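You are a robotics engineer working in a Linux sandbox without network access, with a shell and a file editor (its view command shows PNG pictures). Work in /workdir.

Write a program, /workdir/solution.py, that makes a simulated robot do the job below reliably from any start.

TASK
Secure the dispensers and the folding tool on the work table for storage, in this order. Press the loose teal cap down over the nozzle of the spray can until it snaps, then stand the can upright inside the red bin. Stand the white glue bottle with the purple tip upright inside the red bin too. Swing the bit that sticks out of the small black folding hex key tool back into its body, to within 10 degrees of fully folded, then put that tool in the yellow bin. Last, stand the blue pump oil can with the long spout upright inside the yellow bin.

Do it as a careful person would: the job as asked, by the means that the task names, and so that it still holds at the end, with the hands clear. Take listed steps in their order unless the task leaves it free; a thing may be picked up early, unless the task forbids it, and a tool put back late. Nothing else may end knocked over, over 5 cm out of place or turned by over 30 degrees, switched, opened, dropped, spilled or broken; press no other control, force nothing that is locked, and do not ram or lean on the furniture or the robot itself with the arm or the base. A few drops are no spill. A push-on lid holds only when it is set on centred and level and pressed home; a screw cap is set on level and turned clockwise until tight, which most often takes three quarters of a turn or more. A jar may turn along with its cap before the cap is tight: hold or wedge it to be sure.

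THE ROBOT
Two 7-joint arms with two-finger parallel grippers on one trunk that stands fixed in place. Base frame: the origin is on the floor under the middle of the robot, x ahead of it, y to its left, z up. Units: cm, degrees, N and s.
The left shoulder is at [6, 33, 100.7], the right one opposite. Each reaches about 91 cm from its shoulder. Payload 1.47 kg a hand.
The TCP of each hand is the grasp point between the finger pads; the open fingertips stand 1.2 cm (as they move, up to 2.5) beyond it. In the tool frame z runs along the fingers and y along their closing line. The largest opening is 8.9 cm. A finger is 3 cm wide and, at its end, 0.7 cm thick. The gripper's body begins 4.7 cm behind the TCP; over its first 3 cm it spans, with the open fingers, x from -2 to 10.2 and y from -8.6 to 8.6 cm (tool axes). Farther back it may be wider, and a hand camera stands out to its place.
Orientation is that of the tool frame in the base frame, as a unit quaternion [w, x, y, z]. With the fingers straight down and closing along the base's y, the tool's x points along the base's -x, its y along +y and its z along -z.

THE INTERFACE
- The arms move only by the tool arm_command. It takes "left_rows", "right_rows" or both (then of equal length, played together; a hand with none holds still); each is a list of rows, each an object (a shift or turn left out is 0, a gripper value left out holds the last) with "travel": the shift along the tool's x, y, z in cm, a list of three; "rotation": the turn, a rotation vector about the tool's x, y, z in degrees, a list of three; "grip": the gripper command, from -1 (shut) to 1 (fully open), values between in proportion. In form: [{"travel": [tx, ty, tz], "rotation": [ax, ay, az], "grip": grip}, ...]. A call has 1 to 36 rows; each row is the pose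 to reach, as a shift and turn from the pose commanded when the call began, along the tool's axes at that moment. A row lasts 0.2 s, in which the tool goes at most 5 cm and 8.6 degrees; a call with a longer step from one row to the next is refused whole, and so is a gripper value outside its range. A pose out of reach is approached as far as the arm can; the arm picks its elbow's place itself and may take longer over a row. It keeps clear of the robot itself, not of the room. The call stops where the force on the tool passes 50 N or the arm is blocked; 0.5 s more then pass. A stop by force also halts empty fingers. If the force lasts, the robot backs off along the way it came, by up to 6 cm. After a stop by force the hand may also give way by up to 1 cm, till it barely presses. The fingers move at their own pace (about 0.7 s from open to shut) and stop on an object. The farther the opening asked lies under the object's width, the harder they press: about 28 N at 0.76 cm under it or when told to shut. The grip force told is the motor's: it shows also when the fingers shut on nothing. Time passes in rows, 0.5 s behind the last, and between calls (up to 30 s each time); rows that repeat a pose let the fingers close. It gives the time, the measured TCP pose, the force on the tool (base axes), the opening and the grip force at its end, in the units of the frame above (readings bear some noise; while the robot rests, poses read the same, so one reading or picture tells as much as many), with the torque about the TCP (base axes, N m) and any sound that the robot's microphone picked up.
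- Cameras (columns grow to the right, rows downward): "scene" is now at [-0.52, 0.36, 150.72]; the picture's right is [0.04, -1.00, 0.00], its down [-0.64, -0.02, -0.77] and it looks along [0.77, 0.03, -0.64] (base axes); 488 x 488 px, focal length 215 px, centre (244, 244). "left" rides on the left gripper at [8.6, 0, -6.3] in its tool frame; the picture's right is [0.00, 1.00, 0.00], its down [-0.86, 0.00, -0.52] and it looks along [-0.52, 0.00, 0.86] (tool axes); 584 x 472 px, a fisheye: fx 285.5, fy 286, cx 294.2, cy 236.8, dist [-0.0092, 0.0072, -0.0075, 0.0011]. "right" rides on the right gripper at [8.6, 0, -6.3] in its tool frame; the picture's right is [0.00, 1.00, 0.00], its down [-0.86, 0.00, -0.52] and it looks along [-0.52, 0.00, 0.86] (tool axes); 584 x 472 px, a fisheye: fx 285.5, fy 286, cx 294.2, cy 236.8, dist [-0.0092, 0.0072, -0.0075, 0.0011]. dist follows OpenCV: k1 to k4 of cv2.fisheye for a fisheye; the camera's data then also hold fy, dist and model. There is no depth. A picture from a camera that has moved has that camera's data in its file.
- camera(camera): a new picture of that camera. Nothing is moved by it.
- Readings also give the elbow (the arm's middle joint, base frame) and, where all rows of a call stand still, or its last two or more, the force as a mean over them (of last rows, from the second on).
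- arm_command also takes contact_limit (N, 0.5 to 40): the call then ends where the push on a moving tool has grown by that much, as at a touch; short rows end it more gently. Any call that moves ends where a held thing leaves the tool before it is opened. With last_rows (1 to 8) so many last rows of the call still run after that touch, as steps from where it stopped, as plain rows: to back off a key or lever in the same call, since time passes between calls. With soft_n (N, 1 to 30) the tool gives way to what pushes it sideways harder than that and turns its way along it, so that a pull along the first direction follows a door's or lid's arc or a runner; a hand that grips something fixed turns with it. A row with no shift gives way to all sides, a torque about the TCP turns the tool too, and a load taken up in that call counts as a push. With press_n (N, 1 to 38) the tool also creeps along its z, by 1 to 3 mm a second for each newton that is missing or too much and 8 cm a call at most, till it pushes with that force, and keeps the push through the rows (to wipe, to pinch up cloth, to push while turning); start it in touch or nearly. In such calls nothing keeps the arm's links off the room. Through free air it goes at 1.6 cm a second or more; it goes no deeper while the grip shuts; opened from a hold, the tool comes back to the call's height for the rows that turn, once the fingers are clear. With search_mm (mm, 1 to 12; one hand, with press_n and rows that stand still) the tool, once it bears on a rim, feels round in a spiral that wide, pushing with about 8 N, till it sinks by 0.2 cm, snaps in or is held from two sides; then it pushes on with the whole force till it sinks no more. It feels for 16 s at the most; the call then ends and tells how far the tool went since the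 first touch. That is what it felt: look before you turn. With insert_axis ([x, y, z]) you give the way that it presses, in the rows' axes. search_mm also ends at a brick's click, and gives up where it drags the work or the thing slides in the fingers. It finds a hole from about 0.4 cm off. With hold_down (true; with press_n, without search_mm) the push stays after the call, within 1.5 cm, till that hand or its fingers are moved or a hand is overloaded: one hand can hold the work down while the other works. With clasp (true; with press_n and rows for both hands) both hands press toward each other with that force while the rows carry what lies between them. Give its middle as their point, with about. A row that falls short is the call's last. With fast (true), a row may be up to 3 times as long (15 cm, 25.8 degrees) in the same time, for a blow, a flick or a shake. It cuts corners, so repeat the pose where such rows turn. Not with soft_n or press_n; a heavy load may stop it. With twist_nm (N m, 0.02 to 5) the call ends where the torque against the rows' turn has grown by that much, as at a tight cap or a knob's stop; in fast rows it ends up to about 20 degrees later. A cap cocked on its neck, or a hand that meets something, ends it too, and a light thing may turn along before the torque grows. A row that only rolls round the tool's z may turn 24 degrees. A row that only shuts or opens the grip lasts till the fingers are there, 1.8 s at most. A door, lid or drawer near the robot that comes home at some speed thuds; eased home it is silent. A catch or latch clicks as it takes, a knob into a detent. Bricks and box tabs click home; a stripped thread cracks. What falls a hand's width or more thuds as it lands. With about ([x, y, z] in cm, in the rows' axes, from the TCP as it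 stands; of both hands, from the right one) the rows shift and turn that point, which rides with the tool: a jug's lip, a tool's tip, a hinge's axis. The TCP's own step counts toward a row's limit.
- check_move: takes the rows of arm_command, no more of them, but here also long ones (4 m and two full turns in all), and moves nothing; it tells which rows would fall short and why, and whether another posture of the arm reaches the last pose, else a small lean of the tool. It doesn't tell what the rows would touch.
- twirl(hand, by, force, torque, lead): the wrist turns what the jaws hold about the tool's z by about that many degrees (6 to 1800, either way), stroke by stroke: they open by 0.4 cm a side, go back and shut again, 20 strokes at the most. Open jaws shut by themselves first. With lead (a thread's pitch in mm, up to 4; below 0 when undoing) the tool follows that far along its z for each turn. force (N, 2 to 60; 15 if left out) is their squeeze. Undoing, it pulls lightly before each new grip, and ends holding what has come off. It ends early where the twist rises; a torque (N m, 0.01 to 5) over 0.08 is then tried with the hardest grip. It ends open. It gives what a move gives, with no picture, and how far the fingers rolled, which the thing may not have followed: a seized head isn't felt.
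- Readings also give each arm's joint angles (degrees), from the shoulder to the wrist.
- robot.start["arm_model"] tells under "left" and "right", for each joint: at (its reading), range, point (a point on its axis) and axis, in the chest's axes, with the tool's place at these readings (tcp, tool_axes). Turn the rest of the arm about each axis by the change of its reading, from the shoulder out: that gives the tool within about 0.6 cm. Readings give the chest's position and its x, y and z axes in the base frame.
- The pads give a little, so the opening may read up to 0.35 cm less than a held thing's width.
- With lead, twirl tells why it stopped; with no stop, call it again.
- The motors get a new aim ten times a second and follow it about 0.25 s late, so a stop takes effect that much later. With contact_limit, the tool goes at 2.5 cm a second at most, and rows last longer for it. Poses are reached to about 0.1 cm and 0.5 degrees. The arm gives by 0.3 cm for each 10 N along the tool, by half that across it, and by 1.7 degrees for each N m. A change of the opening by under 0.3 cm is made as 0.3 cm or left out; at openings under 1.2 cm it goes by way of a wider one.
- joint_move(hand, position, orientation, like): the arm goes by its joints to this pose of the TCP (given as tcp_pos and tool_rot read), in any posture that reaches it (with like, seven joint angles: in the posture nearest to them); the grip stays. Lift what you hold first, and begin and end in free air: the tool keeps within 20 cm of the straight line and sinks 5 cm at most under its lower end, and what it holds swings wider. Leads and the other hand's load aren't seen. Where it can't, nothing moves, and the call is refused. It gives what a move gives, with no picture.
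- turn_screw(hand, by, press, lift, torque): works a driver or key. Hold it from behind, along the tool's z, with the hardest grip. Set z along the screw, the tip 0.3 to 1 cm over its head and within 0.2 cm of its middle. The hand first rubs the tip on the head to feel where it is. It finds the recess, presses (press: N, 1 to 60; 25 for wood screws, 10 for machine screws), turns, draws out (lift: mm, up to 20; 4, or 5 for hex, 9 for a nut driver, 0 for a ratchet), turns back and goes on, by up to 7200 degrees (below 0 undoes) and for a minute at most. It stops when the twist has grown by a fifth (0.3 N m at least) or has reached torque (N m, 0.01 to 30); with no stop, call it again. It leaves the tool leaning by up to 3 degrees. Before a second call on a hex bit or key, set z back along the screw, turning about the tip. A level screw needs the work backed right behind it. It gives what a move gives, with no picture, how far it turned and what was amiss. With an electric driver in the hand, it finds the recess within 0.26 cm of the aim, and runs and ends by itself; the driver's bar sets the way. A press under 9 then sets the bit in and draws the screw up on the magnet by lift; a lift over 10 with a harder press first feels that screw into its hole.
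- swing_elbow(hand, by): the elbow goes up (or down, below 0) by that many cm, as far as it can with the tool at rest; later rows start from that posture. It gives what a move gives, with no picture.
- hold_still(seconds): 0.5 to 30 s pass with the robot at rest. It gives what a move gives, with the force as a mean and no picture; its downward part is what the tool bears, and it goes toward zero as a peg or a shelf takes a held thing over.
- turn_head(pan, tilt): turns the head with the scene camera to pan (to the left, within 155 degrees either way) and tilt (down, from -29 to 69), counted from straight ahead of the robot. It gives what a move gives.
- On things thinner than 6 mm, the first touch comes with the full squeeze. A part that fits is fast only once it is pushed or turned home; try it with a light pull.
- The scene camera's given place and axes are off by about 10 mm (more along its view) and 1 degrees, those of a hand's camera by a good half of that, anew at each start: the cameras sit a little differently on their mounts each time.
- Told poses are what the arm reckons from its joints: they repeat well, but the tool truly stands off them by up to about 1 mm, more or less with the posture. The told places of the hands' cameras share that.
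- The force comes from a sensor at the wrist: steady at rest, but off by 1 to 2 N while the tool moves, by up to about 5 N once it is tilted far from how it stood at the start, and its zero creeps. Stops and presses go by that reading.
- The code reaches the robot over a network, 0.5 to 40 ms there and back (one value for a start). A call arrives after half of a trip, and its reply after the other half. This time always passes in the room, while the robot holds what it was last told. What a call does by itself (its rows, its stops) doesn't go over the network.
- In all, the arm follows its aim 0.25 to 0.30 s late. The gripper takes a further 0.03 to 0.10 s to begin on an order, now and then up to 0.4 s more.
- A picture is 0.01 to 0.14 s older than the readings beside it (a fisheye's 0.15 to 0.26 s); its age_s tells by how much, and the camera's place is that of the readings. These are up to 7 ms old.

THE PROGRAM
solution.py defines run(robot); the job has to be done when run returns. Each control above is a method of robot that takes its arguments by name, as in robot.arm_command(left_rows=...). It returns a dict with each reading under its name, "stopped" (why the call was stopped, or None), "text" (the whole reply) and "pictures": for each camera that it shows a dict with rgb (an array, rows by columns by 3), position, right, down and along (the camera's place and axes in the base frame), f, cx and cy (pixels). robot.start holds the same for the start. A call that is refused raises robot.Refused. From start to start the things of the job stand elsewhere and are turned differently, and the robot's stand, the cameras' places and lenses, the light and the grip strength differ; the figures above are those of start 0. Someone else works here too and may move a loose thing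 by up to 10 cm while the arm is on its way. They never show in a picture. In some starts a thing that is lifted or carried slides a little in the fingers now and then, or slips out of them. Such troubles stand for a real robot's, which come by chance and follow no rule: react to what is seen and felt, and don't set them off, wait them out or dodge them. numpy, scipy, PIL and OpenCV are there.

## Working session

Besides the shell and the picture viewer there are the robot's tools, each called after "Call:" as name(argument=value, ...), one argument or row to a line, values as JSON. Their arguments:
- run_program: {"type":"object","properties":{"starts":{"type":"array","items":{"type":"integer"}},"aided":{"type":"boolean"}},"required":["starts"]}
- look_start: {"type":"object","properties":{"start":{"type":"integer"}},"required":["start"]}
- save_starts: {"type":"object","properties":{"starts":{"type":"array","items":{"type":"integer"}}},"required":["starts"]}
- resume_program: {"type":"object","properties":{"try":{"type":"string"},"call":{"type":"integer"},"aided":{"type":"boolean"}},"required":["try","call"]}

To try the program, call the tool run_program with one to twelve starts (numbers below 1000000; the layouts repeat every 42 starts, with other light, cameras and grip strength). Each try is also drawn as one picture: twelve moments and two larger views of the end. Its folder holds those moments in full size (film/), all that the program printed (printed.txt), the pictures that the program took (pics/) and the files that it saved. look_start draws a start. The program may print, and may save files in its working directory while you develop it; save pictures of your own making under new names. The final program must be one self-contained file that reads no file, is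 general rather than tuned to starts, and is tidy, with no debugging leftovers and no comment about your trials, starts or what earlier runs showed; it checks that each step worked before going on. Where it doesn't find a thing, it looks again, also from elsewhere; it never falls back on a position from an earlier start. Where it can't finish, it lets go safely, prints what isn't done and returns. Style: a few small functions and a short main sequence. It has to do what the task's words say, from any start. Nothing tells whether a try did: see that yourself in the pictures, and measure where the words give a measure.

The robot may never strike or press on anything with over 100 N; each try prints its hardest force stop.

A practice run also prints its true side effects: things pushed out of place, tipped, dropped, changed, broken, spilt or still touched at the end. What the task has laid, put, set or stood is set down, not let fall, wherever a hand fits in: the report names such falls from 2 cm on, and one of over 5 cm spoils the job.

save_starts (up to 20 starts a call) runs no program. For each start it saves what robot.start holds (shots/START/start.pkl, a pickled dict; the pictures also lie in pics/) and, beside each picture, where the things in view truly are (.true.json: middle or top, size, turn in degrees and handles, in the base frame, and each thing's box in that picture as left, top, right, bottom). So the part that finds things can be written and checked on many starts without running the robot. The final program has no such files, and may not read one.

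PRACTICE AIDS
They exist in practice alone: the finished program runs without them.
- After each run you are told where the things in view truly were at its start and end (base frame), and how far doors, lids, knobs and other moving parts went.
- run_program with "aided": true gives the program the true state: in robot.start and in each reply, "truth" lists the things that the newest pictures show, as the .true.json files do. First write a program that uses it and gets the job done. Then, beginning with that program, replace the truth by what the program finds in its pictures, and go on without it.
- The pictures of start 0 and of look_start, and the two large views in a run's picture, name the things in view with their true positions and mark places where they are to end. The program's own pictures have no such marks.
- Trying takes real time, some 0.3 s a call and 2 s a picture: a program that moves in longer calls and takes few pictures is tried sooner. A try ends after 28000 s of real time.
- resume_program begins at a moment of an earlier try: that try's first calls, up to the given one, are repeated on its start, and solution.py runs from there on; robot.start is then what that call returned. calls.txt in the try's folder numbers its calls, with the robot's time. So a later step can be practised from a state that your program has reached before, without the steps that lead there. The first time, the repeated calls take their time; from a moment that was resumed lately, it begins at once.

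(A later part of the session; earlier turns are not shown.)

```bash
cd /workdir && cat src/c_hand.py src/d_arm.py src/e_rig.py src/f_plan.py
```

```text
def finger_reach(opening):
    """How far the fingertips stand beyond the TCP; they swing out as they shut."""
    return np.sqrt(5.5 ** 2 - (opening / 2 - .9) ** 2) - 3.0


def hand_parts(opening):
    """The hand as convex parts of eight corners each, in the tool frame; the fingers come first."""
    def level(x0, x1, y0, y1, z):
        return [(x0, y0, z), (x0, y1, z), (x1, y0, z), (x1, y1, z)]

    pad, tip, knee = opening / 2, finger_reach(opening), 5.6 + opening / 3
    finger = [level(-1.5, 1.5, pad, pad + .75, tip) + level(-1.5, 1.5, pad, pad + 1.6, tip - 1.6),
              level(-1.5, 1.5, pad, pad + 1.6, tip - 1.6) + level(-1.5, 1.5, pad, pad + 1.8, tip - 4.6),
              level(-1.2, 1.2, pad, pad + 1.8, tip - 4.6) + level(-1.2, 1.2, 2, knee, tip - 7.2)]
    body = [level(-2.6, 2.7, -5, 5, -4.6) + level(-3, 3.2, -5.3, 5.3, -9.5),
            level(-3, 3.2, -5.3, 5.3, -9.5) + level(-3.8, 3.8, -4.4, 4.4, -15),
            level(-1.2, 1.2, -knee, knee, tip - 7.2) + level(-1.2, 1.2, -5.5, 5.5, -9.5),
            level(-6, -3, -2, 2, -8.1) + level(-6, -3, -2, 2, -12),
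            level(8.8, 10, -1.8, 1.8, -6.2) + level(6.7, 11.4, -1.8, 1.8, -9.3),
            level(3, 10, -1.5, 1.5, -10.1) + level(3, 8, -1.5, 1.5, -12.5),
            level(-4.5, 4.5, -4.5, 4.5, -15) + level(-5.5, 5.5, -5.5, 5.5, -28)]
    return np.concatenate([finger, np.array(finger) * [1, -1, 1], body])


@functools.cache
def hand_points(opening):
    """Points on the hand's skin, close enough together to test for collisions."""
    skin = []
    for part in hand_parts(opening):
        grid = part.reshape(2, 2, 2, 3)
        for axis in range(3):
            near, far = grid.take(0, axis), grid.take(1, axis)
            grid = np.linspace(near, far, 2 + int(abs(far - near).max() / 1.2), axis=axis)
        skin += [grid.take([0, -1], axis).reshape(-1, 3) for axis in range(3)]
    return np.unique(np.vstack(skin).round(2), axis=0)


class Arm:
    """The kinematics of one arm, held with its elbow up."""

    def __init__(self, start, hand):
        model = start['arm_model'][hand]
        chest, tool = shift(*start['chest position']), shift(*model['tcp'])
        chest[:3, :3] = np.transpose(start['chest axes'])
        tool[:3, :3] = Rotation.from_matrix(np.transpose(model['tool_axes'])).as_matrix()
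        self.at, self.tool = np.array(model['at']), chest @ tool
        self.points = place(chest, model['point'])
        self.axes = np.array(model['axis']) @ chest[:3, :3].T
        self.sign = np.sign(self.points[0, 1])

    def azimuth(self, pose):
        offset = pose[..., :3, 3] - self.points[0]
        return np.degrees(np.arctan2(offset[..., 1], offset[..., 0]))

    def forward(self, joints):
        """Tool poses and Jacobians for a stack of joint angles."""
        pose, points, axes = np.tile(np.eye(4), (len(joints), 1, 1)), [], []
        for point, axis, angles in zip(self.points, self.axes, (joints - self.at).T):
            points.append(place(pose, [point])[:, 0])
            axes.append(pose[:, :3, :3] @ axis)
            step = np.tile(np.eye(4), (len(joints), 1, 1))
            step[:, :3, :3] = Rotation.from_rotvec(np.outer(angles, axis), degrees=True).as_matrix()
            step[:, :3, 3] = point - step[:, :3, :3] @ point
            pose = pose @ step
        pose = pose @ self.tool
        swing = np.cross(axes, pose[:, :3, 3] - np.array(points)) / 30
        return pose, np.concatenate([swing, axes], 2).transpose(1, 2, 0)

    def solve(self, poses):
        """Joint angles for a stack of poses, and their margin to stops and singular postures."""
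        joints = np.tile([0., 20, 0, 100, 0, 70, 0], (len(poses), 1))
        joints[:, 0] = self.azimuth(poses) * self.axes[0, 2]
        for _ in range(24):
            now, jacobian = self.forward(joints)
            jacobian[:, :, 2] = 0
            twist = Rotation.from_matrix(poses[:, :3, :3] @ now[:, :3, :3].transpose(0, 2, 1))
            error = np.c_[(poses - now)[:, :3, 3] / 30, twist.as_rotvec()]
            normal = jacobian.transpose(0, 2, 1) @ jacobian + 1e-3 * np.eye(7)
            step = np.linalg.solve(normal, jacobian.transpose(0, 2, 1) @ error[..., None])[..., 0]
            joints += np.degrees(step) / np.maximum(1, 2.5 * abs(step).max(1, keepdims=True))
        joints = (joints + 180) % 360 - 180
        j = joints.T
        margin = np.min([j[1] + 70, j[3] - 30, 160 - j[3], 110 - abs(j[4]), j[5] - 10, 150 - j[5],
                         172 - abs(j[6]), 2 * (22 + self.sign * poses[:, 1, 3])], 0)
        return joints, np.where(np.linalg.norm(error, axis=1) < .005, margin, -99)


# ---------------------------------------------------------------- moving

def between(a, b, fractions):
    """Poses on the straight way from a to b."""
    twist = Rotation.from_matrix(a[:3, :3].T @ b[:3, :3]).as_rotvec(degrees=True)
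    return [shift(*(b - a)[:3, 3] * f) @ a @ turn(*twist * f) for f in fractions]


def angle(a, b):
    return np.degrees(Rotation.from_matrix(a[:3, :3].T @ b[:3, :3]).magnitude())


def path(poses, step):
    """Poses along the straight ways between poses, at most step cm and 1.7 step degrees apart."""
    dense = []
    for a, b in zip(poses, poses[1:]):
        count = int(max(apart(a, b), angle(a, b) / 1.7) / step) + 1
        dense += between(a, b, np.arange(1, count + 1) / count)
    return dense


class Hand:
    """One arm with its gripper and its camera."""

    def __init__(self, robot, side):
        self.robot, self.side, self.arm = robot, side, Arm(robot.start, side)
        self.mount, self.heard = np.zeros(6), ''
        self.load = None    # the name of what the hand holds, and its grasp
        self.read(robot.start)

    def read(self, reply):
        w, *xyz = reply[self.side + '_tool_rot']
        self.pose = shift(*reply[self.side + '_tcp_pos'])
        self.pose[:3, :3] = Rotation.from_quat([*xyz, w]).as_matrix()
        self.opening, self.reply = reply[self.side + '_grip_width'], reply
        self.force = np.array(reply[self.side + '_ft_force'])
        self.heard += reply['text'].partition('heard:')[2]
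        return reply['stopped']

    def command(self, rows, **options):
        return self.read(self.robot.arm_command(**{self.side + '_rows': rows}, **options))

    def glide(self, *poses, step=4.0, **options):
        """Go along straight ways through the poses; gives the reason if the arm was stopped."""
        dense = path([self.pose, *poses], step)
        for first in range(0, len(dense), 36):
            steps = np.linalg.inv(self.pose) @ dense[first:first + 36]
            twists = Rotation.from_matrix(steps[:, :3, :3]).as_rotvec(degrees=True)
            stopped = self.command([{'travel': pose[:3, 3].tolist(), 'rotation': twist.tolist()}
                                    for pose, twist in zip(steps, twists)], **options)
            if stopped:
                return stopped

    def swing(self, pose):
        """Go by the joints to a pose in free air."""
        *xyz, w = Rotation.from_matrix(pose[:3, :3]).as_quat()
        joints = self.arm.solve(pose[None])[0][0]
        try:
            return self.read(self.robot.joint_move(hand=self.side, position=pose[:3, 3].tolist(),
                                                   orientation=[w, *xyz], like=joints.tolist()))
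        except self.robot.Refused:
            way = self.arm.forward(np.linspace(self.reply[self.side + '_joint angles'], joints, 16))[0]
            way[:, 2, 3] = np.maximum(way[:, 2, 3], min(self.pose[2, 3], pose[2, 3]))
            return self.glide(*way[1:-1], pose)

    def grip(self, opening):
        self.command([{'grip': float(np.clip(opening / 8.89 * 2 - 1, -1, 1))}])

    def rest(self):
        self.read(self.robot.hold_still(seconds=.5))

    def look(self, hidden=None):
        self.rest()
        picture = self.robot.camera(camera=self.side)['pictures'][self.side]
        return View(picture, self.mount, self.opening, hidden)


# ---------------------------------------------------------------- planning

# The room a thing takes, as upright rounded boxes: x, y, half length, half width, radius, top.
WALLS = [(0, 7.4, 11.5, .4, 0, 12.6), (0, -7.4, 11.5, .4, 0, 12.6), (-11.2, 0, .8, 7.4, 0, 12.6),
         (11.5, 0, .4, 7.4, 0, 6.8), (11.5, 6.6, .4, 1, 0, 12.6), (11.5, -6.6, .4, 1, 0, 12.6)]
SOLIDS = {
    'cap': [(0, 0, 0, 0, 3.3, 4.6)],
    'can': [(0, 0, 0, 0, 3.35, 16.2)],
    'capped can': [(0, 0, 0, 0, 3.35, 17.6)],
    'glue': [(0, 0, 0, 0, 3.4, 12.5), (0, 0, 0, 0, 1.5, 17.5)],
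    'tool': [(0, 0, 4.1, 2.1, 0, 2.3)],
    'oil can': [(0, 0, 0, 0, 3.9, 9), (3, 0, 3, 0, .8, 13.2), (-6, 0, 6, 0, .6, 18.7)],
    'red bin': WALLS + [(-8.3, 0, 0, 4, 1.7, 1.5)],
    'yellow bin': WALLS,
}
# The points of a carried thing that may meet something.
BULK = {
    'cap': lathe((3.3, 0), (3.3, 4.6)),
    'can': lathe((3.35, 0), (2, 0), (3.35, 13), (1, 16.2)),
    'capped can': lathe((3.35, 0), (2, 0), (3.35, 17.6)),
    'glue': lathe((3.4, 0), (2, 0), (3.4, 12), (1, 17.5)),
    'tool': np.mgrid[-4.1:4.1:9j, -2.05:2.05:5j, 0:2.2:2j].reshape(3, -1).T,
    'oil can': np.vstack([lathe((3.9, 0), (2.5, 0), (3.9, 7)), SPOUT - [0, 0, .4],
                          block((.2, .7, 2.4), (.2, .7, 12)) + [6.5, 0, 0]]),
}
HOVER = 6.5     # a hand comes down straight from so far above a grasp
OVER_BIN = 14.5     # and from so far above a place in a bin
CLEAR = 27      # so far above the table a hand is over everything

Grasp = namedtuple('Grasp', 'pose width cost')


def grasp_at(x, lowest, heading, tilt, width, cost=0.0):
    """A grasp whose fingertips come down to the height lowest."""
    drop = finger_reach(width) * np.cos(np.radians(tilt)) + 1.5 * np.sin(np.radians(tilt))
    return Grasp(shift(x, 0, lowest + drop) @ pointing(heading, tilt), width, cost + tilt / 200)


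GRASPS = {
    'cap': [grasp_at(0, 1, 0, tilt, 6.5) for tilt in (0, 15, 30, 45)],
    'can': [grasp_at(0, 10.3, 0, tilt, 6.6) for tilt in (0, 20)],
    'capped can': [grasp_at(0, lowest, 0, tilt, 6.6)
                   for lowest, tilt in ((11.6, 0), (11.9, 15), (12.3, 30), (12.6, 40))],
    'glue': [grasp_at(0, 12.9, 0, tilt, 3) for tilt in (0, 15, 30, 45)],
    'tool': [grasp_at(x, .4, heading, tilt, 4.1)
             for x, heading in ((.7, 0), (-.7, 180)) for tilt in (0, 10, 20, 30)],
    'oil can': [grasp_at(-1.5, 14, 0, tilt, .9) for tilt in (0, 15, 30)]
    + [grasp_at(-1.5, 14, 180, tilt, .9) for tilt in (0, 15, 30, 45)]
    + [grasp_at(.5, 9.55, 180, tilt, 3.9, .6) for tilt in (35, 50)],
}
PRESSES = [Grasp(shift(z=17.7) @ pointing(0, tilt) @ shift(min(tilt, 1.5), 0, -finger_reach(0)), 0, tilt / 100)
           for tilt in (0, 15, 30, 45)]


def options(pairs):
    """A stack of poses and their costs."""
    poses, costs = zip(*pairs)
    return np.array(poses), np.array(costs, float)


def stances(name, pose):
    """Poses as which a thing may be taken: it is round, or it rights itself between the pads."""
    if name in ('tool', 'oil can'):
        return options((pose @ turn(z=yaw), abs(yaw) / 15) for yaw in (0, -8, 8, -16, 16, -24, 24))
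    return options((pose @ turn(z=yaw), 0) for yaw in range(0, 360, 10))


def slots(name, pose):
    """Poses for a thing on or in its target; they leave room for the thing that follows."""
    if name == 'cap':
        return stances(name, pose @ shift(z=CAP_SEAT))
    floor = pose @ shift(z=BIN_FLOOR)
    if name == 'tool':
        return options((floor @ shift(x, y, 4.1 * np.sin(np.radians(abs(dip)))) @ turn(z=yaw) @ turn(y=dip),
                        abs(dip) / 40 - abs(x) / 15)
                       for x in (-4, 4.5, 5.5) for y in (-1.8, -.9, 0, .9, 1.8)
                       for yaw in range(0, 360, 15) for dip in (-10, 0, 10))
    if name == 'oil can':
        pairs = [(shift(x, y) @ turn(z=yaw)) for x in (-5.5, -4.5, -3.5, 3.5, 4.5, 5.5, 6.3)
                 for y in (-1.5, 0, 1.5) for yaw in range(0, 360, 12)]
        return options((floor @ spot, max(0, *abs(place(spot, SPOUT)[-1, :2]) - [11, 6.8]) / 5) for spot in pairs)
    xs = (6.2, 6.8) if name == 'capped can' else (-2.4, -1.7)
    return options((floor @ shift(x, y) @ turn(z=yaw), abs(y) / 20)
                   for x in xs for y in (-2, 0, 2) for yaw in range(0, 360, 15))


def room(points, things, wall):
    """For each row of points, how far it stays from the things and the wall (3 cm at most)."""
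    gaps = np.minimum(points[..., 1] - wall, 3)
    for name, pose in things.items():
        near = (points[..., 2] < pose[2, 3] + 22) & (abs(points[..., 0] - pose[0, 3]) < 17) \
            & (abs(points[..., 1] - pose[1, 3]) < 17)
        x, y, z = place(np.linalg.inv(pose), points[near]).T
        for at_x, at_y, length, width, radius, top in SOLIDS[name]:
            aside = np.hypot(np.maximum(abs(x - at_x) - length, 0), np.maximum(abs(y - at_y) - width, 0))
            gaps[near] = np.minimum(gaps[near], np.maximum(aside - radius, z - top))
    return gaps.min(-1)


def choose(arm, choices, grasp, skin, things, wall, hover=HOVER):
    """The best of a thing's poses for this grasp, as (merit, pose of the hand), or None."""
    poses, costs = choices[0] @ grasp.pose, choices[1] + grasp.cost
    margin = np.full(len(poses), 20.)
    for rise in (hover, 0):
        margin = np.minimum(margin, arm.solve(shift(z=rise) @ poses)[1])
        poses, costs, margin = poses[margin > 0], costs[margin > 0], margin[margin > 0]
        if not len(poses):
            return None
    points = place(poses, skin).astype(np.float32)
    gaps = room(points, things, wall)
    beyond = np.maximum(points[..., 0].max(1) - poses[:, 0, 3] - 6, 0)
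    merits = 2 * np.sqrt(np.clip(gaps, 0, 2)) + margin / 25 - beyond / 25 - costs
    best = np.argmax(np.where(gaps > .35, merits, -99))
    return (merits[best], poses[best]) if gaps[best] > .35 else None


def skin_of(name, grasp, opening):
    """The points of a hand and of the thing that it carries."""
    return np.vstack([hand_points(opening), place(np.linalg.inv(grasp.pose), BULK[name])])


def column(arm, pose, top):
    """Poses from a pose up to the height top, drawn in or out as far as the arm needs."""
    heights = np.linspace(0, top - pose[2, 3], 2 + int(abs(top - pose[2, 3]) / 4))[1:]
    bearing = np.radians(arm.azimuth(pose))
    pulls = sorted(np.arange(-15, 26), key=abs)
    poses = np.array([[shift(-pull * np.cos(bearing), -pull * np.sin(bearing), height) @ pose
                       for pull in pulls] for height in heights])
    margins = arm.solve(poses.reshape(-1, 4, 4))[1].reshape(len(heights), -1)
    needed = np.minimum(np.minimum(heights - HOVER, 6)[:, None], margins.max(1, keepdims=True))
    return [row[np.argmax(fine)] for row, fine in zip(poses, margins >= needed)]


def arc(arm, a, b):
    """Poses from a to b that turn about the upright the way round that the wrist allows."""
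    def heading(pose):
        return (yaw_of(pose @ turn(z=90)) + 90 - arm.azimuth(pose) + 180) % 360 - 180 + arm.azimuth(pose)

    swing, fractions = heading(b) - heading(a), np.linspace(0, 1, 13)[1:]
    unturned = between(a, spun(b, -swing), fractions)
    return [spun(pose, swing * f) for pose, f in zip(unturned, fractions)]


def spun(pose, yaw):
    """A pose turned about the upright through its own origin."""
    return shift(*pose[:3, 3]) @ turn(z=yaw) @ shift(*-pose[:3, 3]) @ pose
```

```bash
cd /workdir && cat src/g_bench.py src/h_job.py; cat dev/log.py dev/dg.py
```

```text
# ---------------------------------------------------------------- the work table

# Poses of the left hand for an overview, from the table's front edge: position, heading and
# tilt. The right hand mirrors them.
OVERVIEW = [((6, 12, 35), -45, 15), ((10, 14, 34), -30, 50), ((14, 28, 34), 45, 10),
            ((8, 44, 35), 35, 42), ((0, 33, 40), 0, 25)]
GRID = np.dstack(np.mgrid[10:110., -90:80.])
SEEN = .35      # the share of its outline that must show for a thing to count as found


class Bench:
    """The two hands and what is known of the table before them."""

    def __init__(self, robot):
        self.hands = Hand(robot, 'left'), Hand(robot, 'right')
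        self.things, self.height, self.area, self.wall, self.free = {}, None, None, None, None

    def other(self, hand):
        return self.hands[hand is self.hands[0]]

    def heard(self, sound):
        return any(sound in hand.heard for hand in self.hands)

    def park(self, hand):
        pose = shift(36, 42 * hand.arm.sign, 112) @ pointing(15 * hand.arm.sign, 5)
        if apart(hand.pose, pose) > 2:
            hand.swing(pose)

    def views_from(self, hand, poses):
        self.park(self.other(hand))
        views = []
        for pose in poses:
            hand.swing(pose)
            views.append(hand.look())
        return views

    def overview(self, hand):
        front, sign = np.clip(self.area[0], 33, 50), hand.arm.sign
        return self.views_from(hand, [shift(front + x, sign * y, self.height + z) @ pointing(sign * heading, tilt)
                                      for (x, y, z), heading, tilt in OVERVIEW])

    def survey(self):
        """Calibrate the cameras, measure the table and get a first idea of where things are."""
        for hand in self.hands:
            hand.glide(shift(z=max(0, 112 - hand.pose[2, 3])) @ hand.pose)
        first = self.views_from(self.hands[0], [shift(40, y, 112) @ pointing(0, 35) for y in (10, 22, 34)])
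        self.measure_top(first, calibrate(first)[1])
        views, points = [], []
        for hand in self.hands:
            own = self.overview(hand)
            hand.mount, seen = calibrate(own)
            views, points = views + own, points + [seen]
        bare = self.measure_top(views, np.vstack(points))
        for name in ('red bin', 'yellow bin', 'oil can', 'glue', 'cap', 'can', 'tool'):
            self.things[name] = recognise(name, views, self.height, self.area, self.taken(name))[0]
        self.free = self.free_spots(bare)

    def measure_top(self, views, points):
        """Find the table's height, its edges and the wall on its right; gives where it is bare."""
        self.height = table_height(points)
        x, y = GRID.transpose(2, 0, 1)
        bare = share(views, 'wood', np.dstack([x, y, 0 * x + self.height])) > .35
        top = cv2.morphologyEx(bare.astype(np.uint8), cv2.MORPH_OPEN, np.ones((7, 7), np.uint8))
        _, labels, sizes, _ = cv2.connectedComponentsWithStats(top)
        top = labels == 1 + np.argmax(sizes[1:, cv2.CC_STAT_AREA])
        front = np.percentile([line[on].min() for line, on in zip(x.T, top.T) if on.any()], 15)
        right = np.percentile([line[on].min() for line, on in zip(y, top) if on.any()], 20)
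        self.area, self.wall = (front, front + 55, right, 70), right - 7
        return bare

    def free_spots(self, bare):
        """Places on the table with no clutter near them."""
        for pose in self.taken(None):
            bare |= np.linalg.norm(GRID - pose[:2, 3], axis=2) < 5
        free = cv2.erode(bare.astype(np.uint8), cv2.getStructuringElement(cv2.MORPH_ELLIPSE, (13, 13)))
        return GRID[::3, ::3][free[::3, ::3] > 0]

    def taken(self, name):
        """The poses of the small things other than this one."""
        return [pose for other, pose in self.things.items() if other != name and 'bin' not in other]

    def without(self, *names):
        return {name: pose for name, pose in self.things.items() if name not in names}

    def spot(self, name, views, radius):
        """A thing's pose if the views show it within a radius of where it was, else None."""
        x, y, z = self.things[name][:3, 3]
        area = x - radius, x + radius, y - radius, y + radius
        pose, quality = recognise(name, views, z, area, [] if 'bin' in name else self.taken(name),
                                  self.things[name])
        return pose if quality > SEEN + .2 * ('bin' in name) else None

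    def note(self, name, pose):
        """Take down a thing's new pose; what is in a bin goes along with it."""
        motion = pose @ np.linalg.inv(self.things[name])
        if 'bin' in name and angle(pose, self.things[name]) < 90:
            for other in [other for other in self.things if self.inside(other, name)]:
                self.things[other] = upright(other, motion @ self.things[other])
        self.things[name] = pose

    def inside(self, name, container):
        x, y, _ = (np.linalg.inv(self.things[container]) @ self.things[name])[:3, 3]
        return name != container and abs(x) < 10 and abs(y) < 6

    def views_over(self, pose, hand, aside):
        """Two views down on a place, taken so far to either side of it."""
        over, chosen = shift(*pose[:2, 3], self.height + CLEAR) @ turn(z=hand.arm.azimuth(pose)), []
        for side in (aside, -aside):
            poses = np.array([over @ shift(-back, side) @ pointing(0, tilt)
                              for back in (3, 9, 15, -4, 22) for tilt in (28, 15, 42, 0)])
            poses[:, 1, 3] = np.maximum(poses[:, 1, 3], self.wall + 11)
            chosen.append(poses[np.argmax(np.minimum(hand.arm.solve(poses)[1], 8))])
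        return self.views_from(hand, chosen)

    def locate(self, name):
        """Find a thing anew: where it was, from farther apart, then anywhere on the table."""
        hand = self.hands[int(self.things[name][1, 3] < -2)]
        pose = self.spot(name, self.views_over(self.things[name], hand, 6), 15)
        if pose is None:
            pose = self.spot(name, self.views_over(self.things[name], hand, 12), 25)
        if pose is None:
            pose = self.spot(name, self.overview(self.other(hand)) + self.overview(hand), 70)
        if pose is None:
            raise Trouble(f'the {name} cannot be found')
        self.note(name, pose)


def upright(name, pose):
    return shift(*pose[:3, 3]) @ turn(z=0 if name in ROUND else yaw_of(pose))


# ---------------------------------------------------------------- picking and placing

class Lost(Trouble):
    """A thing is not where it should be, on the table or in the fingers."""


def spare_spots(bench, name):
    """Poses on the free table between the arms, where either hand can take a thing over."""
    costs = np.hypot(*(bench.free - [48, 8]).T) / 15
    feet = np.array([[[x, y, bench.height + 1]] for x, y in bench.free])
    best = np.argsort(costs + 9 * (room(feet, bench.without(name), bench.wall) < 3))[:30]
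    return options((shift(*bench.free[k], bench.height) @ turn(z=yaw), costs[k])
                   for k in best for yaw in range(0, 360, 30))


def hover_of(name, home):
    return OVER_BIN if home and 'bin' in TARGETS[name] else HOVER


def best_goal(bench, name, hand, grasp, home):
    """The merit and the pose of a hand that puts a thing at its home or on a spare spot, or None."""
    poses, costs = slots(name, bench.things[TARGETS[name]]) if home else spare_spots(bench, name)
    if hand.load:
        costs += np.array([angle(hand.pose, pose @ grasp.pose) for pose in poses]) / 1500
    around = bench.without(name, 'can') if home and name == 'cap' else bench.without(name)
    return choose(hand.arm, (poses, costs), grasp, skin_of(name, grasp, grasp.width + 1), around, bench.wall,
                  hover_of(name, home))


def plan(bench, name, home):
    """The hand, the grasp and the hand's pose with which a thing can be taken to a goal, or None."""
    plans = []
    for hand, grasp in itertools.product(bench.hands, GRASPS[name]):
        start = choose(hand.arm, stances(name, bench.things[name]), grasp, hand_points(grasp.width + 2),
                       bench.without(name), bench.wall)
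        end = start and best_goal(bench, name, hand, grasp, home)
        if end:
            plans.append((start[0] + end[0], hand, grasp, start[1]))
    return max(plans, key=lambda found: found[0])[1:] if plans else None


def withdraw(bench, hand, pose, rise=HOVER):
    """Take a hand straight up from a pose and on to where it is over everything."""
    hover = shift(z=rise) @ pose
    hand.glide(hover, *column(hand.arm, hover, max(bench.height + CLEAR, hover[2, 3])), step=2)


def come_over(bench, hand, name, pose, opening):
    """Bring an empty hand from above to hover over a pose, and see that the thing is still there."""
    hover = shift(z=HOVER) @ pose
    way = column(hand.arm, hover, bench.height + CLEAR)[::-1]
    bench.park(bench.other(hand))
    hand.swing(way[0])
    hand.grip(opening)
    stopped = hand.glide(*way, hover, step=2.5)
    was, now = bench.things[name], bench.spot(name, [hand.look()], 12)
    if stopped or now is None or apart(was, now) > 1.8 or angle(was, now) > 12:
        withdraw(bench, hand, pose)
        raise Lost(f'the {name} is not where it was seen')


def check_hold(bench, hand):
    """Make sure that the fingers are still on the thing; else take the hand away."""
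    name, grasp = hand.load
    if not -.45 < hand.opening - grasp.width < .6:
        bench.things[name][:2, 3] = (hand.pose @ np.linalg.inv(grasp.pose))[:2, 3]
        hand.grip(grasp.width + 1)
        hand.load = None
        withdraw(bench, hand, hand.pose)
        raise Lost(f'the {name} is not in the fingers')


def pick(bench, name, hand, grasp, pose):
    """Grip a thing and lift it a little."""
    come_over(bench, hand, name, pose, grasp.width + 2)
    if hand.glide(pose, step=1, contact_limit=5):
        withdraw(bench, hand, pose)
        raise Lost(f'something is in the way to the {name}')
    hand.grip(grasp.width - .5 if name == 'cap' else 0)
    hand.load = name, grasp
    check_hold(bench, hand)
    hand.glide(shift(z=3) @ pose, step=1)
    check_hold(bench, hand)


def carry(bench, hand, goal):
    """Carry the load to a pose of the hand, no higher than the way there needs."""
    if apart(hand.pose, goal) < .5:
        return
    name, grasp = hand.load
    skin = skin_of(name, grasp, grasp.width)
    for top in max(hand.pose[2, 3], goal[2, 3]) + np.arange(.1, 25, 2):
        up, down = column(hand.arm, hand.pose, top), column(hand.arm, goal, top)[::-1]
        across = arc(hand.arm, up[-1], down[0])
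        if room(place(np.array(path(across, 1.5)), skin), bench.without(name), -200).min() > 2:
            break
    stopped = hand.glide(*up, *across, *down, goal, step=2.5)
    check_hold(bench, hand)
    if stopped:
        raise Trouble(f'the arm was stopped while it carried the {name}')


def set_down(bench, hand, pose, rise):
    """Lower the load till it rests and let go; gives False if something is in its way."""
    name, grasp = hand.load
    if not hand.glide(shift(z=2) @ pose, step=1, contact_limit=6):
        hand.glide(shift(z=-1.5) @ pose, step=.25, contact_limit=3)
    check_hold(bench, hand)
    if hand.pose[2, 3] - pose[2, 3] > 3:
        hand.glide(shift(z=rise) @ pose, step=1)
        return False
    bench.things[name] = upright(name, pose @ np.linalg.inv(grasp.pose))
    hand.grip(grasp.width + 1)
    hand.load = None
    withdraw(bench, hand, pose, rise)
    return True


def put_aside(bench, hand):
    """Put the load on a spare spot."""
    name, grasp = hand.load
    for _ in range(4):
        found = best_goal(bench, name, hand, grasp, False)
        if found is None:
            break
        carry(bench, hand, shift(z=HOVER) @ found[1])
        if set_down(bench, hand, found[1], HOVER):
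            return
        bench.free = bench.free[np.linalg.norm(bench.free - found[1][:2, 3], axis=1) > 8]
    raise Trouble(f'there is no place to put the {name} down')


def target_stays(bench, hand, hover):
    """Look past the load at its target, if need be also from farther back, and take down its place."""
    name, grasp = hand.load
    target, views = TARGETS[name], []
    back = shift(*-10 * np.cross(hover[:3, 1], [0, 0, -1]) + [0, 0, 5]) @ hover
    for pose in hover, back:
        carry(bench, hand, pose)
        views.append(hand.look(place(np.linalg.inv(grasp.pose), BULK[name])))
        now = bench.spot(target, views, 13)
        if now is not None and apart(bench.things[target], now) < .9:
            return True
    if now is not None:
        bench.note(target, now)
    return False


def put_home(bench, hand):
    """Take the load to its target, following that if it has been moved; gives whether it worked."""
    name, grasp = hand.load
    rise = hover_of(name, True)
    for _ in range(3):
        found = best_goal(bench, name, hand, grasp, True)
        if found and target_stays(bench, hand, hover := shift(z=rise) @ found[1]):
            carry(bench, hand, hover)
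            return set_down(bench, hand, found[1], rise)
    return False


def make_room(bench, name):
    """Move the nearest small thing that is not stowed yet out of the way."""
    loose = [other for other in bench.without(name) if other in GRASPS
             and not any(bench.inside(other, container) for container in ('red bin', 'yellow bin'))]
    for other in sorted(loose, key=lambda other: apart(bench.things[other], bench.things[name]))[:2]:
        bench.locate(other)
        bench.free = bench.free[np.linalg.norm(bench.free - bench.things[name][:2, 3], axis=1) > 14]
        if found := plan(bench, other, False):
            pick(bench, other, *found)
            return put_aside(bench, found[0])
    raise Trouble(f'no hand can get at the {name}')


def deliver(bench, name, on_the_way=None):
    """Take a thing to its home, by way of a spare spot where one grasp will not do."""
    for _ in range(8):
        bench.locate(TARGETS[name])
        bench.locate(name)
        direct = plan(bench, name, True)
        found = direct or plan(bench, name, False)
        with contextlib.suppress(Lost):
            if found is None:
                make_room(bench, name)
                continue
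            hand = found[0]
            pick(bench, name, *found)
            if direct and (on_the_way is None or on_the_way(bench, hand)) and put_home(bench, hand):
                return
            put_aside(bench, hand)
    raise Trouble(f'the {name} could not be put in its place')


# ---------------------------------------------------------------- the steps of the job

def come_to_cap(bench, grasps, yaws, opening):
    """Hover over the cap on the can; gives the hand and the pose to go down to."""
    choices = options((bench.things['capped can'] @ turn(z=yaw), 0) for yaw in yaws)
    plans = [(*found, hand) for hand, grasp in itertools.product(bench.hands, grasps)
             if (found := choose(hand.arm, choices, grasp, hand_points(opening),
                                 bench.without('capped can'), bench.wall))]
    if not plans:
        raise Trouble('no hand can get at the cap')
    _, pose, hand = max(plans, key=lambda found: found[0])
    come_over(bench, hand, 'capped can', pose, opening)
    return hand, pose


def press_cap(bench):
    """Press on the cap with shut fingers, and harder if no snap has been heard."""
    hand, pose = come_to_cap(bench, PRESSES, range(0, 360, 15), 0)
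    hand.glide(shift(z=2) @ pose)
    hand.glide(shift(z=-3) @ pose, step=.15, contact_limit=18)
    if not bench.heard('snap'):
        hand.glide(shift(z=-3) @ pose, step=.15, contact_limit=20)
    withdraw(bench, hand, pose)


def centre_cap(bench, heading):
    """Line the cap up with the can by closing the fingers lightly on both."""
    yaws = [heading + side + yaw for side in (0, 180) for yaw in range(-30, 31, 15)]
    hand, pose = come_to_cap(bench, GRASPS['capped can'], yaws, 8.8)
    if not hand.glide(pose, step=1, contact_limit=5):
        hand.grip(6)
        hand.grip(8.8)
    withdraw(bench, hand, pose)


def cap_can(bench):
    deliver(bench, 'cap')
    del bench.things['cap']
    bench.things['capped can'] = bench.things.pop('can')
    for attempt in range(5):
        with contextlib.suppress(Lost):
            bench.locate('capped can')
            if attempt:
                centre_cap(bench, 90 * attempt + 45)
            press_cap(bench)
            if bench.heard('snap'):
                return
    raise Trouble('the cap does not snap')


def fingertip(ahead, up, rise):
    """The pushing hand in the tool's frame, its tips at this place from the hinge."""
    return shift(*HINGE) @ shift(ahead, 0, up) @ turn(y=rise - 90) @ turn(z=180) @ shift(z=-finger_reach(0))


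# The fingertips come over the bit, push it down and round, and end under the body.
SWEEP = np.array([fingertip(*tip) for tip in (
    (14, .4, 25), (8, 3.4, 25), (3.2, 3.4, 25), (3.2, 0, 25), (2.9, -1.3, 27), (2.3, -2.3, 30), (1.2, -3, 35),
    (0, -3.2, 40), (-1.8, -3.1, 50), (-3.6, -2.7, 60))])
RETURN = np.array([fingertip(-3.6, -7.7, 60), fingertip(10, -10, 40), SWEEP[0]])


def folding_pose(bench, holder):
    """Where in the air both hands are at ease with the tool."""
    sign, grasp = holder.arm.sign, holder.load[1]
    poses = np.array([shift(x, 0, bench.height + 42) @ pointing(sign * heading, tilt) @ turn(z=roll)
                      for x in (45, 52) for heading in range(-130, -49, 20)
                      for tilt in range(30, 91, 15) for roll in range(0, 360, 30)])
    frames, margins = poses @ np.linalg.inv(grasp.pose), [holder.arm.solve(poses)[1]]
    for pose in (*SWEEP[[0, 2, -1]], *RETURN[:2]):
        lowest = place(frames @ pose, hand_parts(0).reshape(-1, 3))[..., 2].min(1)
        margins += [bench.other(holder).arm.solve(frames @ pose)[1], 2 * (lowest - bench.height - 22)]
    return frames[np.argmax(np.min(margins, 0))]


def fold(bench, holder):
    """Sweep the bit round into the body with the other hand's shut fingertips; gives whether it is in."""
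    pusher, frame = bench.other(holder), folding_pose(bench, holder)
    withdraw(bench, holder, holder.pose)
    lifted = holder.pose
    holder.swing(frame @ holder.load[1].pose)
    check_hold(bench, holder)
    pusher.grip(0)
    pusher.swing(frame @ SWEEP[0])
    pusher.look()
    pusher.glide(*frame @ SWEEP[1:], step=.7, contact_limit=8)
    pusher.glide(frame @ shift(z=3) @ SWEEP[-1], step=.2, contact_limit=4)
    bench.depth = (np.linalg.inv(frame) @ pusher.pose - SWEEP[-1])[:3, 3]
    pusher.glide(*frame @ RETURN)
    pusher.look()
    pusher.grip(9)
    bench.park(pusher)
    holder.swing(lifted)
    check_hold(bench, holder)
    return True


def stow(bench, name, on_the_way=None):
    deliver(bench, name, on_the_way)
    bench.locate(name)
    if not bench.inside(name, TARGETS[name]):
        raise Trouble(f'the {name} is not in the {TARGETS[name]}')


def clear_hands(bench):
    """Set down whatever is still held, and take the hands away."""
    for hand in bench.hands:
        with contextlib.suppress(Trouble, hand.robot.Refused):
            if hand.load:
                put_aside(bench, hand)
            bench.park(hand)


def run(robot):
    bench = Bench(robot)
    steps = [('finding the things', Bench.survey),
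             ('capping the spray can', cap_can),
             ('standing the can in the red bin', lambda bench: stow(bench, 'capped can')),
             ('standing the glue in the red bin', lambda bench: stow(bench, 'glue')),
             ('folding the tool and putting it in the yellow bin', lambda bench: stow(bench, 'tool', fold)),
             ('standing the oil can in the yellow bin', lambda bench: stow(bench, 'oil can'))]
    for done, (_, step) in enumerate(steps):
        try:
            step(bench)
        except (Trouble, robot.Refused) as trouble:
            print(f'Stopped: {trouble}. Not done:', '; '.join(what for what, _ in steps[done:]))
            break
    clear_hands(bench)
# development logging, wrapped round the program's functions
import pickle,time,traceback
np.set_printoptions(precision=2,suppress=True,linewidth=150)
LOG=open('log.txt','w'); TRUTH={}; REC=[]; NOW=[0]; CALLS=[0]
def lg(*a):
    print(f'[{CALLS[0]} {NOW[0]:.0f}s]',*a,file=LOG,flush=True)
def tname(t):
    n=t['name']
    if n=='parts bin': return 'yellow bin' if t['centre'][1]>20 else 'red bin'
    return {'lid':'cap','contact cleaner can':'can','glue bottle':'glue','oil can':'oil can','folding hex key tool':'tool'}.get(n)
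def tpose(n):
    t=TRUTH.get('can' if n=='capped can' else n)
    if not t: return None
    P=shift(*t['centre'][:2],t['foot_top_z'][0])@turn(z=t['yaw'])
    return P@{'oil can':shift(2.9),'tool':turn(z=90),'red bin':turn(z=-90),'yellow bin':turn(z=-90)}.get(n,np.eye(4))
class Spy:
    def __init__(s,r): s.r=r; s.start=r.start; s.Refused=r.Refused; s.note(r.start,'start')
    def note(s,o,k):
        NOW[0]=o.get('time_s',NOW[0])
        for t in o.get('truth') or []:
            if t['name'].startswith('fold-out'): TRUTH['bit']=t
            if 'centre' in t and 'size' in t and tname(t): TRUTH[tname(t)]=t
        st=o.get('stopped'); hd=o['text'].partition('heard:')[2].strip()
        if st and 'changed by as much' not in st or hd: lg('  !!',k,st and st[:60],hd.split('\n')[0])
        for w in ('short','out of reach'):
            if w in o['text']: lg('  !! text',[l for l in o['text'].split('\n') if w in l][0][:200]); break
    def __getattr__(s,k):
        def f(**kw):
            try: o=getattr(s.r,k)(**kw)
            except s.r.Refused as e: CALLS[0]+=1; lg('  !! refused',k,str(e)[:300]); raise
            CALLS[0]+=1; s.note(o,k); return o
        return f
_View=View.__init__
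def _vi(s,picture,mount,opening,load=None):
    _View(s,picture,mount,opening,load); s.args=(picture,np.array(mount),opening,load); s.call=CALLS[0]
View.__init__=_vi
_rem=View.remount
def _rm(s,m): _rem(s,m); s.mount=np.array(m)
View.remount=_rm
_rec=recognise
def recognise(name,views,height,area,taken,expected=None):
    p,q=_rec(name,views,height,area,taken,expected); T=tpose(name); e=''
    if T is not None: e=f"err {(p-T)[:2,3]}"+('' if name in ROUND else f" {(yaw_of(p)-yaw_of(T)+180)%360-180:.1f}")+f" ttilt {TRUTH['can' if name=='capped can' else name]['tilt']}"
    f='' if name in ROUND else f"face {facing(name,p,views):.2f}/{facing(name,p@turn(z=180),views):.2f} yaw {yaw_of(p):.0f} tilt {np.degrees(np.arccos(min(1,p[2,2]))):.0f}"
    lg(f'  see {name} n{len(views)} q {q:.2f} {p[:3,3]}',f,'' if expected is None else f'moved {apart(p,expected):.1f}',e)
    REC.append(dict(name=name,calls=[v.call for v in views],height=height,area=area,taken=taken,expected=expected,true=T,truth=dict(TRUTH),pose=p,q=q))
    for v in views: VIEWS[v.call]=(v.args[0],v.mount,*v.args[2:])
    return p,q
VIEWS={}
def wrap(name,fmt=None):
    f=globals()[name]
    def g(*a,**k):
        t=time.process_time()
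        try: r=f(*a,**k)
        except Exception as e:
            lg(name,'raised',repr(e)); raise
        lg(name,fmt(r,*a) if fmt else '',f'({time.process_time()-t:.0f}s)'); return r
    globals()[name]=g
def hs(h): return f"{h.side[0]} {h.pose[:3,3]} w {h.opening} F {h.force} q {np.round(h.reply[h.side+'_joint angles']).astype(int)}"
def gi(n,g): return [k for k,x in enumerate(GRASPS[n]) if x.pose is g.pose]
wrap('plan',lambda r,b,n,home:f"{n} home={home} "+(f"{r[0].side} grasp {gi(n,r[1])} gap {room(place(r[2],hand_points(r[1].width+2))[None],b.without(n),b.wall)[0]:.1f}" if r else 'NONE'))
wrap('pick',lambda r,b,n,h,*a:hs(h)); wrap('carry',lambda r,b,h,*a:hs(h)); wrap('set_down',lambda r,b,h,*a:f'{r} {hs(h)}')
wrap('press_cap',lambda r,b:str(b.heard('snap'))); wrap('fold',lambda r,b,*a:f"{r} bit {TRUTH.get('bit',{}).get('now')} depth {b.depth}"); wrap('make_room'); wrap('put_home',lambda r,*a:str(r)); wrap('put_aside')
_ch=check_hold
def check_hold(b,h):
    n,g=h.load; T=tpose(n)
    lg('  hold',n,h.side[0],'w',h.opening,'F',h.force,'z',round(h.pose[2,3]-g.pose[2,3]-b.height,2))
    return _ch(b,h)
_sv=Bench.survey
def _s(b):
    _sv(b); lg('height',round(b.height,2),'area',np.array(b.area),'free',len(b.free),[h.mount for h in b.hands])
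Bench.survey=_s
_run=run
def run(robot):
    t=time.time()
    try: _run(Spy(robot))
    except Exception: traceback.print_exc(file=LOG); LOG.flush(); raise
    finally:
        lg('real',round(time.time()-t)); pickle.dump((REC,VIEWS),open('rec.pkl','wb'))
# digest of a run's logs: only what is unusual
import sys,re,glob
for d in sorted(sum((glob.glob(f'/workdir/runs/{a}*') for a in sys.argv[1:]),[])):
    print('==',d.split('/')[-1]); plans=[]
    for l in open(d+'/log.txt'):
        l=re.sub(r'\s+',' ',l.rstrip()).replace('[ ','[')
        if ' see ' in l:
            q=float(re.search(r' q ([\d.]+)',l)[1]); e=re.search(r'err \[([^\]]*)\] ?(-?[\d.]+)?',l); m=re.search(r'moved ([\d.]+)',l)
            bad=q<(.65 if 'bin' in l else .45) or m and float(m[1])>.9
            if e: bad=bad or max(abs(float(x)) for x in e[1].split())>.7 or e[2] and abs(float(e[2]))>8
            if bad: print(re.sub(r' tilt 0| ttilt 0','',l))
        elif ' plan ' in l: plans.append(re.sub(r'.*plan |home=| \(\d+s\)|grasp |gap ','',l).replace('True ','').replace('False','>').replace('left ','l').replace('right ','r'))
        elif ' hold ' in l or ' pick l' in l or ' pick r ' in l or ' carry l' in l or ' carry r ' in l or 'set_down True' in l or 'put_home True' in l or 'press_cap True' in l or l.endswith(' snap') or re.search(r'put_aside \(',l): pass
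        elif ' height ' in l: print(l.split('[array')[0])
        else: print(l[:200])
    print('  ','; '.join(plans))
```

```bash
cd /workdir && ls runs | tail -15; python dev/dg.py 019_start2 019_start4 019_start6 019_start7
```

```text
017_start9
018_start1
018_start2
018_start27
018_start9
019_start1
019_start10
019_start11
019_start2
019_start3
019_start4
019_start5
019_start6
019_start7
019_start8
== 019_start2
[43 49s] height 71.51 area [50. 105. -68. 70.] free 295 
[75 96s] make_room (1s)
[96 126s] !! arm_command stopped in row 15 (left hand): the held thing left the tool; thud
[98 129s] carry raised Lost('the cap is not in the fingers')
[98 129s] put_home raised Lost('the cap is not in the fingers')
[110 140s] see cap n2 q 0.45 [56.81 25.59 71.51] moved 9.0 err [-0.39 -0.41] ttilt 90
[115 148s] see cap n1 q 0.30 [56.8 25.62 71.51] moved 0.0 err [-0.4 -0.38] ttilt 90
[116 151s] pick raised Lost('the cap is not where it was seen')
[128 164s] see cap n2 q 0.38 [57.81 26.34 71.51] moved 1.3 err [0.61 0.34] ttilt 90
[133 171s] see cap n1 q 0.18 [57.29 25.98 71.51] moved 0.6 err [0.09 -0.02] ttilt 90
[134 174s] pick raised Lost('the cap is not where it was seen')
[146 187s] see cap n2 q 0.43 [57.48 26.18 71.51] moved 0.4 err [0.28 0.18] ttilt 90
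[151 195s] see cap n1 q 0.17 [57.25 25.85 71.51] moved 0.4 err [0.05 -0.15] ttilt 90
[152 198s] pick raised Lost('the cap is not where it was seen')
[164 212s] see cap n2 q 0.39 [57.76 26.35 71.51] moved 0.3 err [0.56 0.35] ttilt 90
[169 219s] see cap n1 q 0.15 [57.33 25.94 71.51] moved 0.6 err [0.13 -0.06] ttilt 90
[170 222s] pick raised Lost('the cap is not where it was seen')
[182 236s] see cap n2 q 0.43 [57.51 26.18 71.51] moved 0.3 err [0.31 0.18] ttilt 90
[187 243s] see cap n1 q 0.15 [57.18 25.75 71.51] moved 0.5 err [-0.02 -0.25] ttilt 90
[188 246s] pick raised Lost('the cap is not where it was seen')
[200 259s] see cap n2 q 0.35 [57.79 26.37 71.51] moved 0.3 err [0.59 0.37] ttilt 90
[206 266s] see cap n2 q 0.35 [57.49 25.9 71.51] moved 0.3 err [0.29 -0.1 ] ttilt 90
[243 310s] see cap n1 q 0.15 [57.09 25.83 71.51] moved 0.8 err [-0.11 -0.17] ttilt 90
[244 313s] pick raised Lost('the cap is not where it was seen')
[245 316s] real 512
   cap NONE; cap > NONE; can > l[1] 2.6; cap l[3] 1.4; cap l[3] 1.3; cap l[1] 1.1; cap l[1] 1.0; cap l[1] 1.1; cap l[1] 1.0; cap l[1] 0.7
== 019_start4
[43 51s] see tool n10 q 0.84 [53.68 18.66 71.58] face 0.68/0.35 yaw 120 err [0.08 0.26] 179.0 ttilt 1
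[43 51s] height 71.58 area [50. 105. -61. 70.] free 248 
[167 243s] see tool n2 q 0.81 [53.61 18.55 71.58] face 0.81/0.66 yaw 120 moved 0.1 err [0.01 0.15] 179.3 ttilt 1
[172 257s] see tool n1 q 0.63 [53.54 18.52 71.58] face 1.19/0.08 yaw 121 moved 0.1 err [-0.06 0.12] -179.5 ttilt 1
[177 267s] !! refused joint_move it found no way there; nothing moved
[192 309s] !! refused joint_move it found no way there; nothing moved
[194 319s] fold True bit 177.9 depth [-0.06 0.02 1.83] (1s)
[272 468s] real 723
   cap l[0] 3.0; capped can l[2] 3.0; glue r[0] 3.0; tool l[1] 3.0; oil can NONE; oil can > r[1] 3.0; oil can l[0] 3.0
== 019_start6
[43 46s] height 71.5 area [30. 85. -56. 70.] free 339 
[67 83s] see can n1 q 0.31 [60.75 37.31 71.5 ] moved 12.8 err [8.95 9.01]
[112 155s] see red bin n1 q 0.73 [45.6 -1.5 71.5] face 0.00/0.00 yaw -4 moved 2.3 err [2.3 -0.2] 0.2
[182 266s] !! arm_command stopped in row 4 (left hand): the held thing left the tool;
[185 271s] fold raised Lost('the tool is not in the fingers')
[198 284s] see tool n2 q 0.39 [38.26 -3.98 71.5 ] face 0.11/0.04 yaw 22 moved 6.8 err [-10.14 -24.88] 153.9 ttilt 1
[218 320s] make_room (2s)
[232 335s] see tool n2 q 0.41 [34.69 -1.71 71.5 ] face 0.09/0.05 yaw 93 moved 4.2 err [-13.71 -22.61] -135.3 ttilt 1
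[239 344s] see oil can n2 q 0.70 [49.77 10.86 71.5 ] face 0.91/0.04 yaw 120 moved 1.4 err [0.02 -0.05] -0.3
[244 351s] see oil can n1 q 0.64 [49.74 11.62 71.5 ] face 0.83/0.00 yaw 122 tilt 4 moved 0.8 err [-0.01 0.71] 2.2
[252 371s] make_room (3s)
[264 384s] see tool n2 q 0.37 [34.78 -1.44 71.5 ] face 0.73/0.07 yaw 94 moved 0.3 err [-13.62 -22.34] -134.2 ttilt 1
[275 397s] see oil can n1 q 0.65 [49.22 12.76 71.51] face 0.78/0.00 yaw 123 tilt 5 moved 1.1 err [-0.03 1.04] 3.0
[283 417s] make_room (3s)
[295 428s] see tool n2 q 0.40 [34.85 -1.51 71.5 ] face 0.30/0.04 yaw 93 moved 0.1 err [-13.55 -22.41] -135.1 ttilt 1
[314 464s] make_room (3s)
[326 477s] see tool n2 q 0.38 [34.8 -1.51 71.5 ] face 0.30/0.08 yaw 93 moved 0.0 err [-13.6 -22.41] -134.9 ttilt 1
[345 510s] make_room (3s)
[357 521s] see tool n2 q 0.41 [34.83 -1.51 71.5 ] face 0.13/0.05 yaw 93 moved 0.0 err [-13.57 -22.41] -134.8 ttilt 1
[376 556s] make_room (3s)
[388 567s] see tool n2 q 0.37 [34.82 -1.61 71.5 ] face 0.06/0.04 yaw 93 moved 0.1 err [-13.58 -22.51] -134.8 ttilt 1
[407 603s] make_room (3s)
[408 607s] real 972
   cap l[2] 3.0; capped can l[0] 3.0; glue r[0] 3.0; tool l[4] 3.0; tool NONE; tool > NONE; oil can > r[4] 3.0; tool NONE; tool > NONE; oil can > l[4] 1.9; tool NONE; tool > NONE; oil can > l[4] 2.2; tool NONE; tool > NONE; oil can > l[0] 2.0; tool NONE; tool > NONE; oil can > l[4] 2.2; tool NONE; tool > NONE; oil can > l[4] 2.0; tool NONE; tool > NONE; oil can > l[0] 2.0
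== 019_start7
[43 52s] height 71.59 area [55. 110. -71.2 70. ] free 252 
[70 93s] !! arm_command stopped in row 3 (left hand): the held thing left the tool;
[72 96s] pick raised Lost('the can is not in the fingers')
[72 96s] make_room raised Lost('the can is not in the fingers')
[103 144s] make_room (1s)
[126 178s] see can n1 q 0.12 [67.11 16.48 71.59] moved 9.7 err [6.11 7.58]
[204 302s] !! arm_command stopped in row 4 (right hand): the held thing left the tool;
[206 305s] pick raised Lost('the glue is not in the fingers')
[227 333s] !! arm_command stopped in row 14 (right hand): the held thing left the tool thud
[228 334s] !! arm_command None thud, thud
[229 336s] carry raised Lost('the glue is not in the fingers')
[229 336s] put_home raised Lost('the glue is not in the fingers')
[241 347s] see glue n2 q 0.06 [74.85 -41.02 71.59] moved 20.4 err [62.45 -12.12] ttilt 90
[247 354s] see glue n2 q 0.06 [72.22 -43.37 71.59] moved 20.9 err [59.82 -14.47] ttilt 90
[279 389s] see glue n10 q 0.05 [73.63 -47.34 71.59] moved 25.1 err [61.23 -18.44] ttilt 90
[280 391s] real 652
   cap NONE; cap > NONE; can > l[0] 3.0; cap NONE; cap > NONE; can > l[0] 3.0; cap l[2] 0.7; capped can r[0] 2.7; glue r[0] 3.0; glue r[0] 3.0
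```

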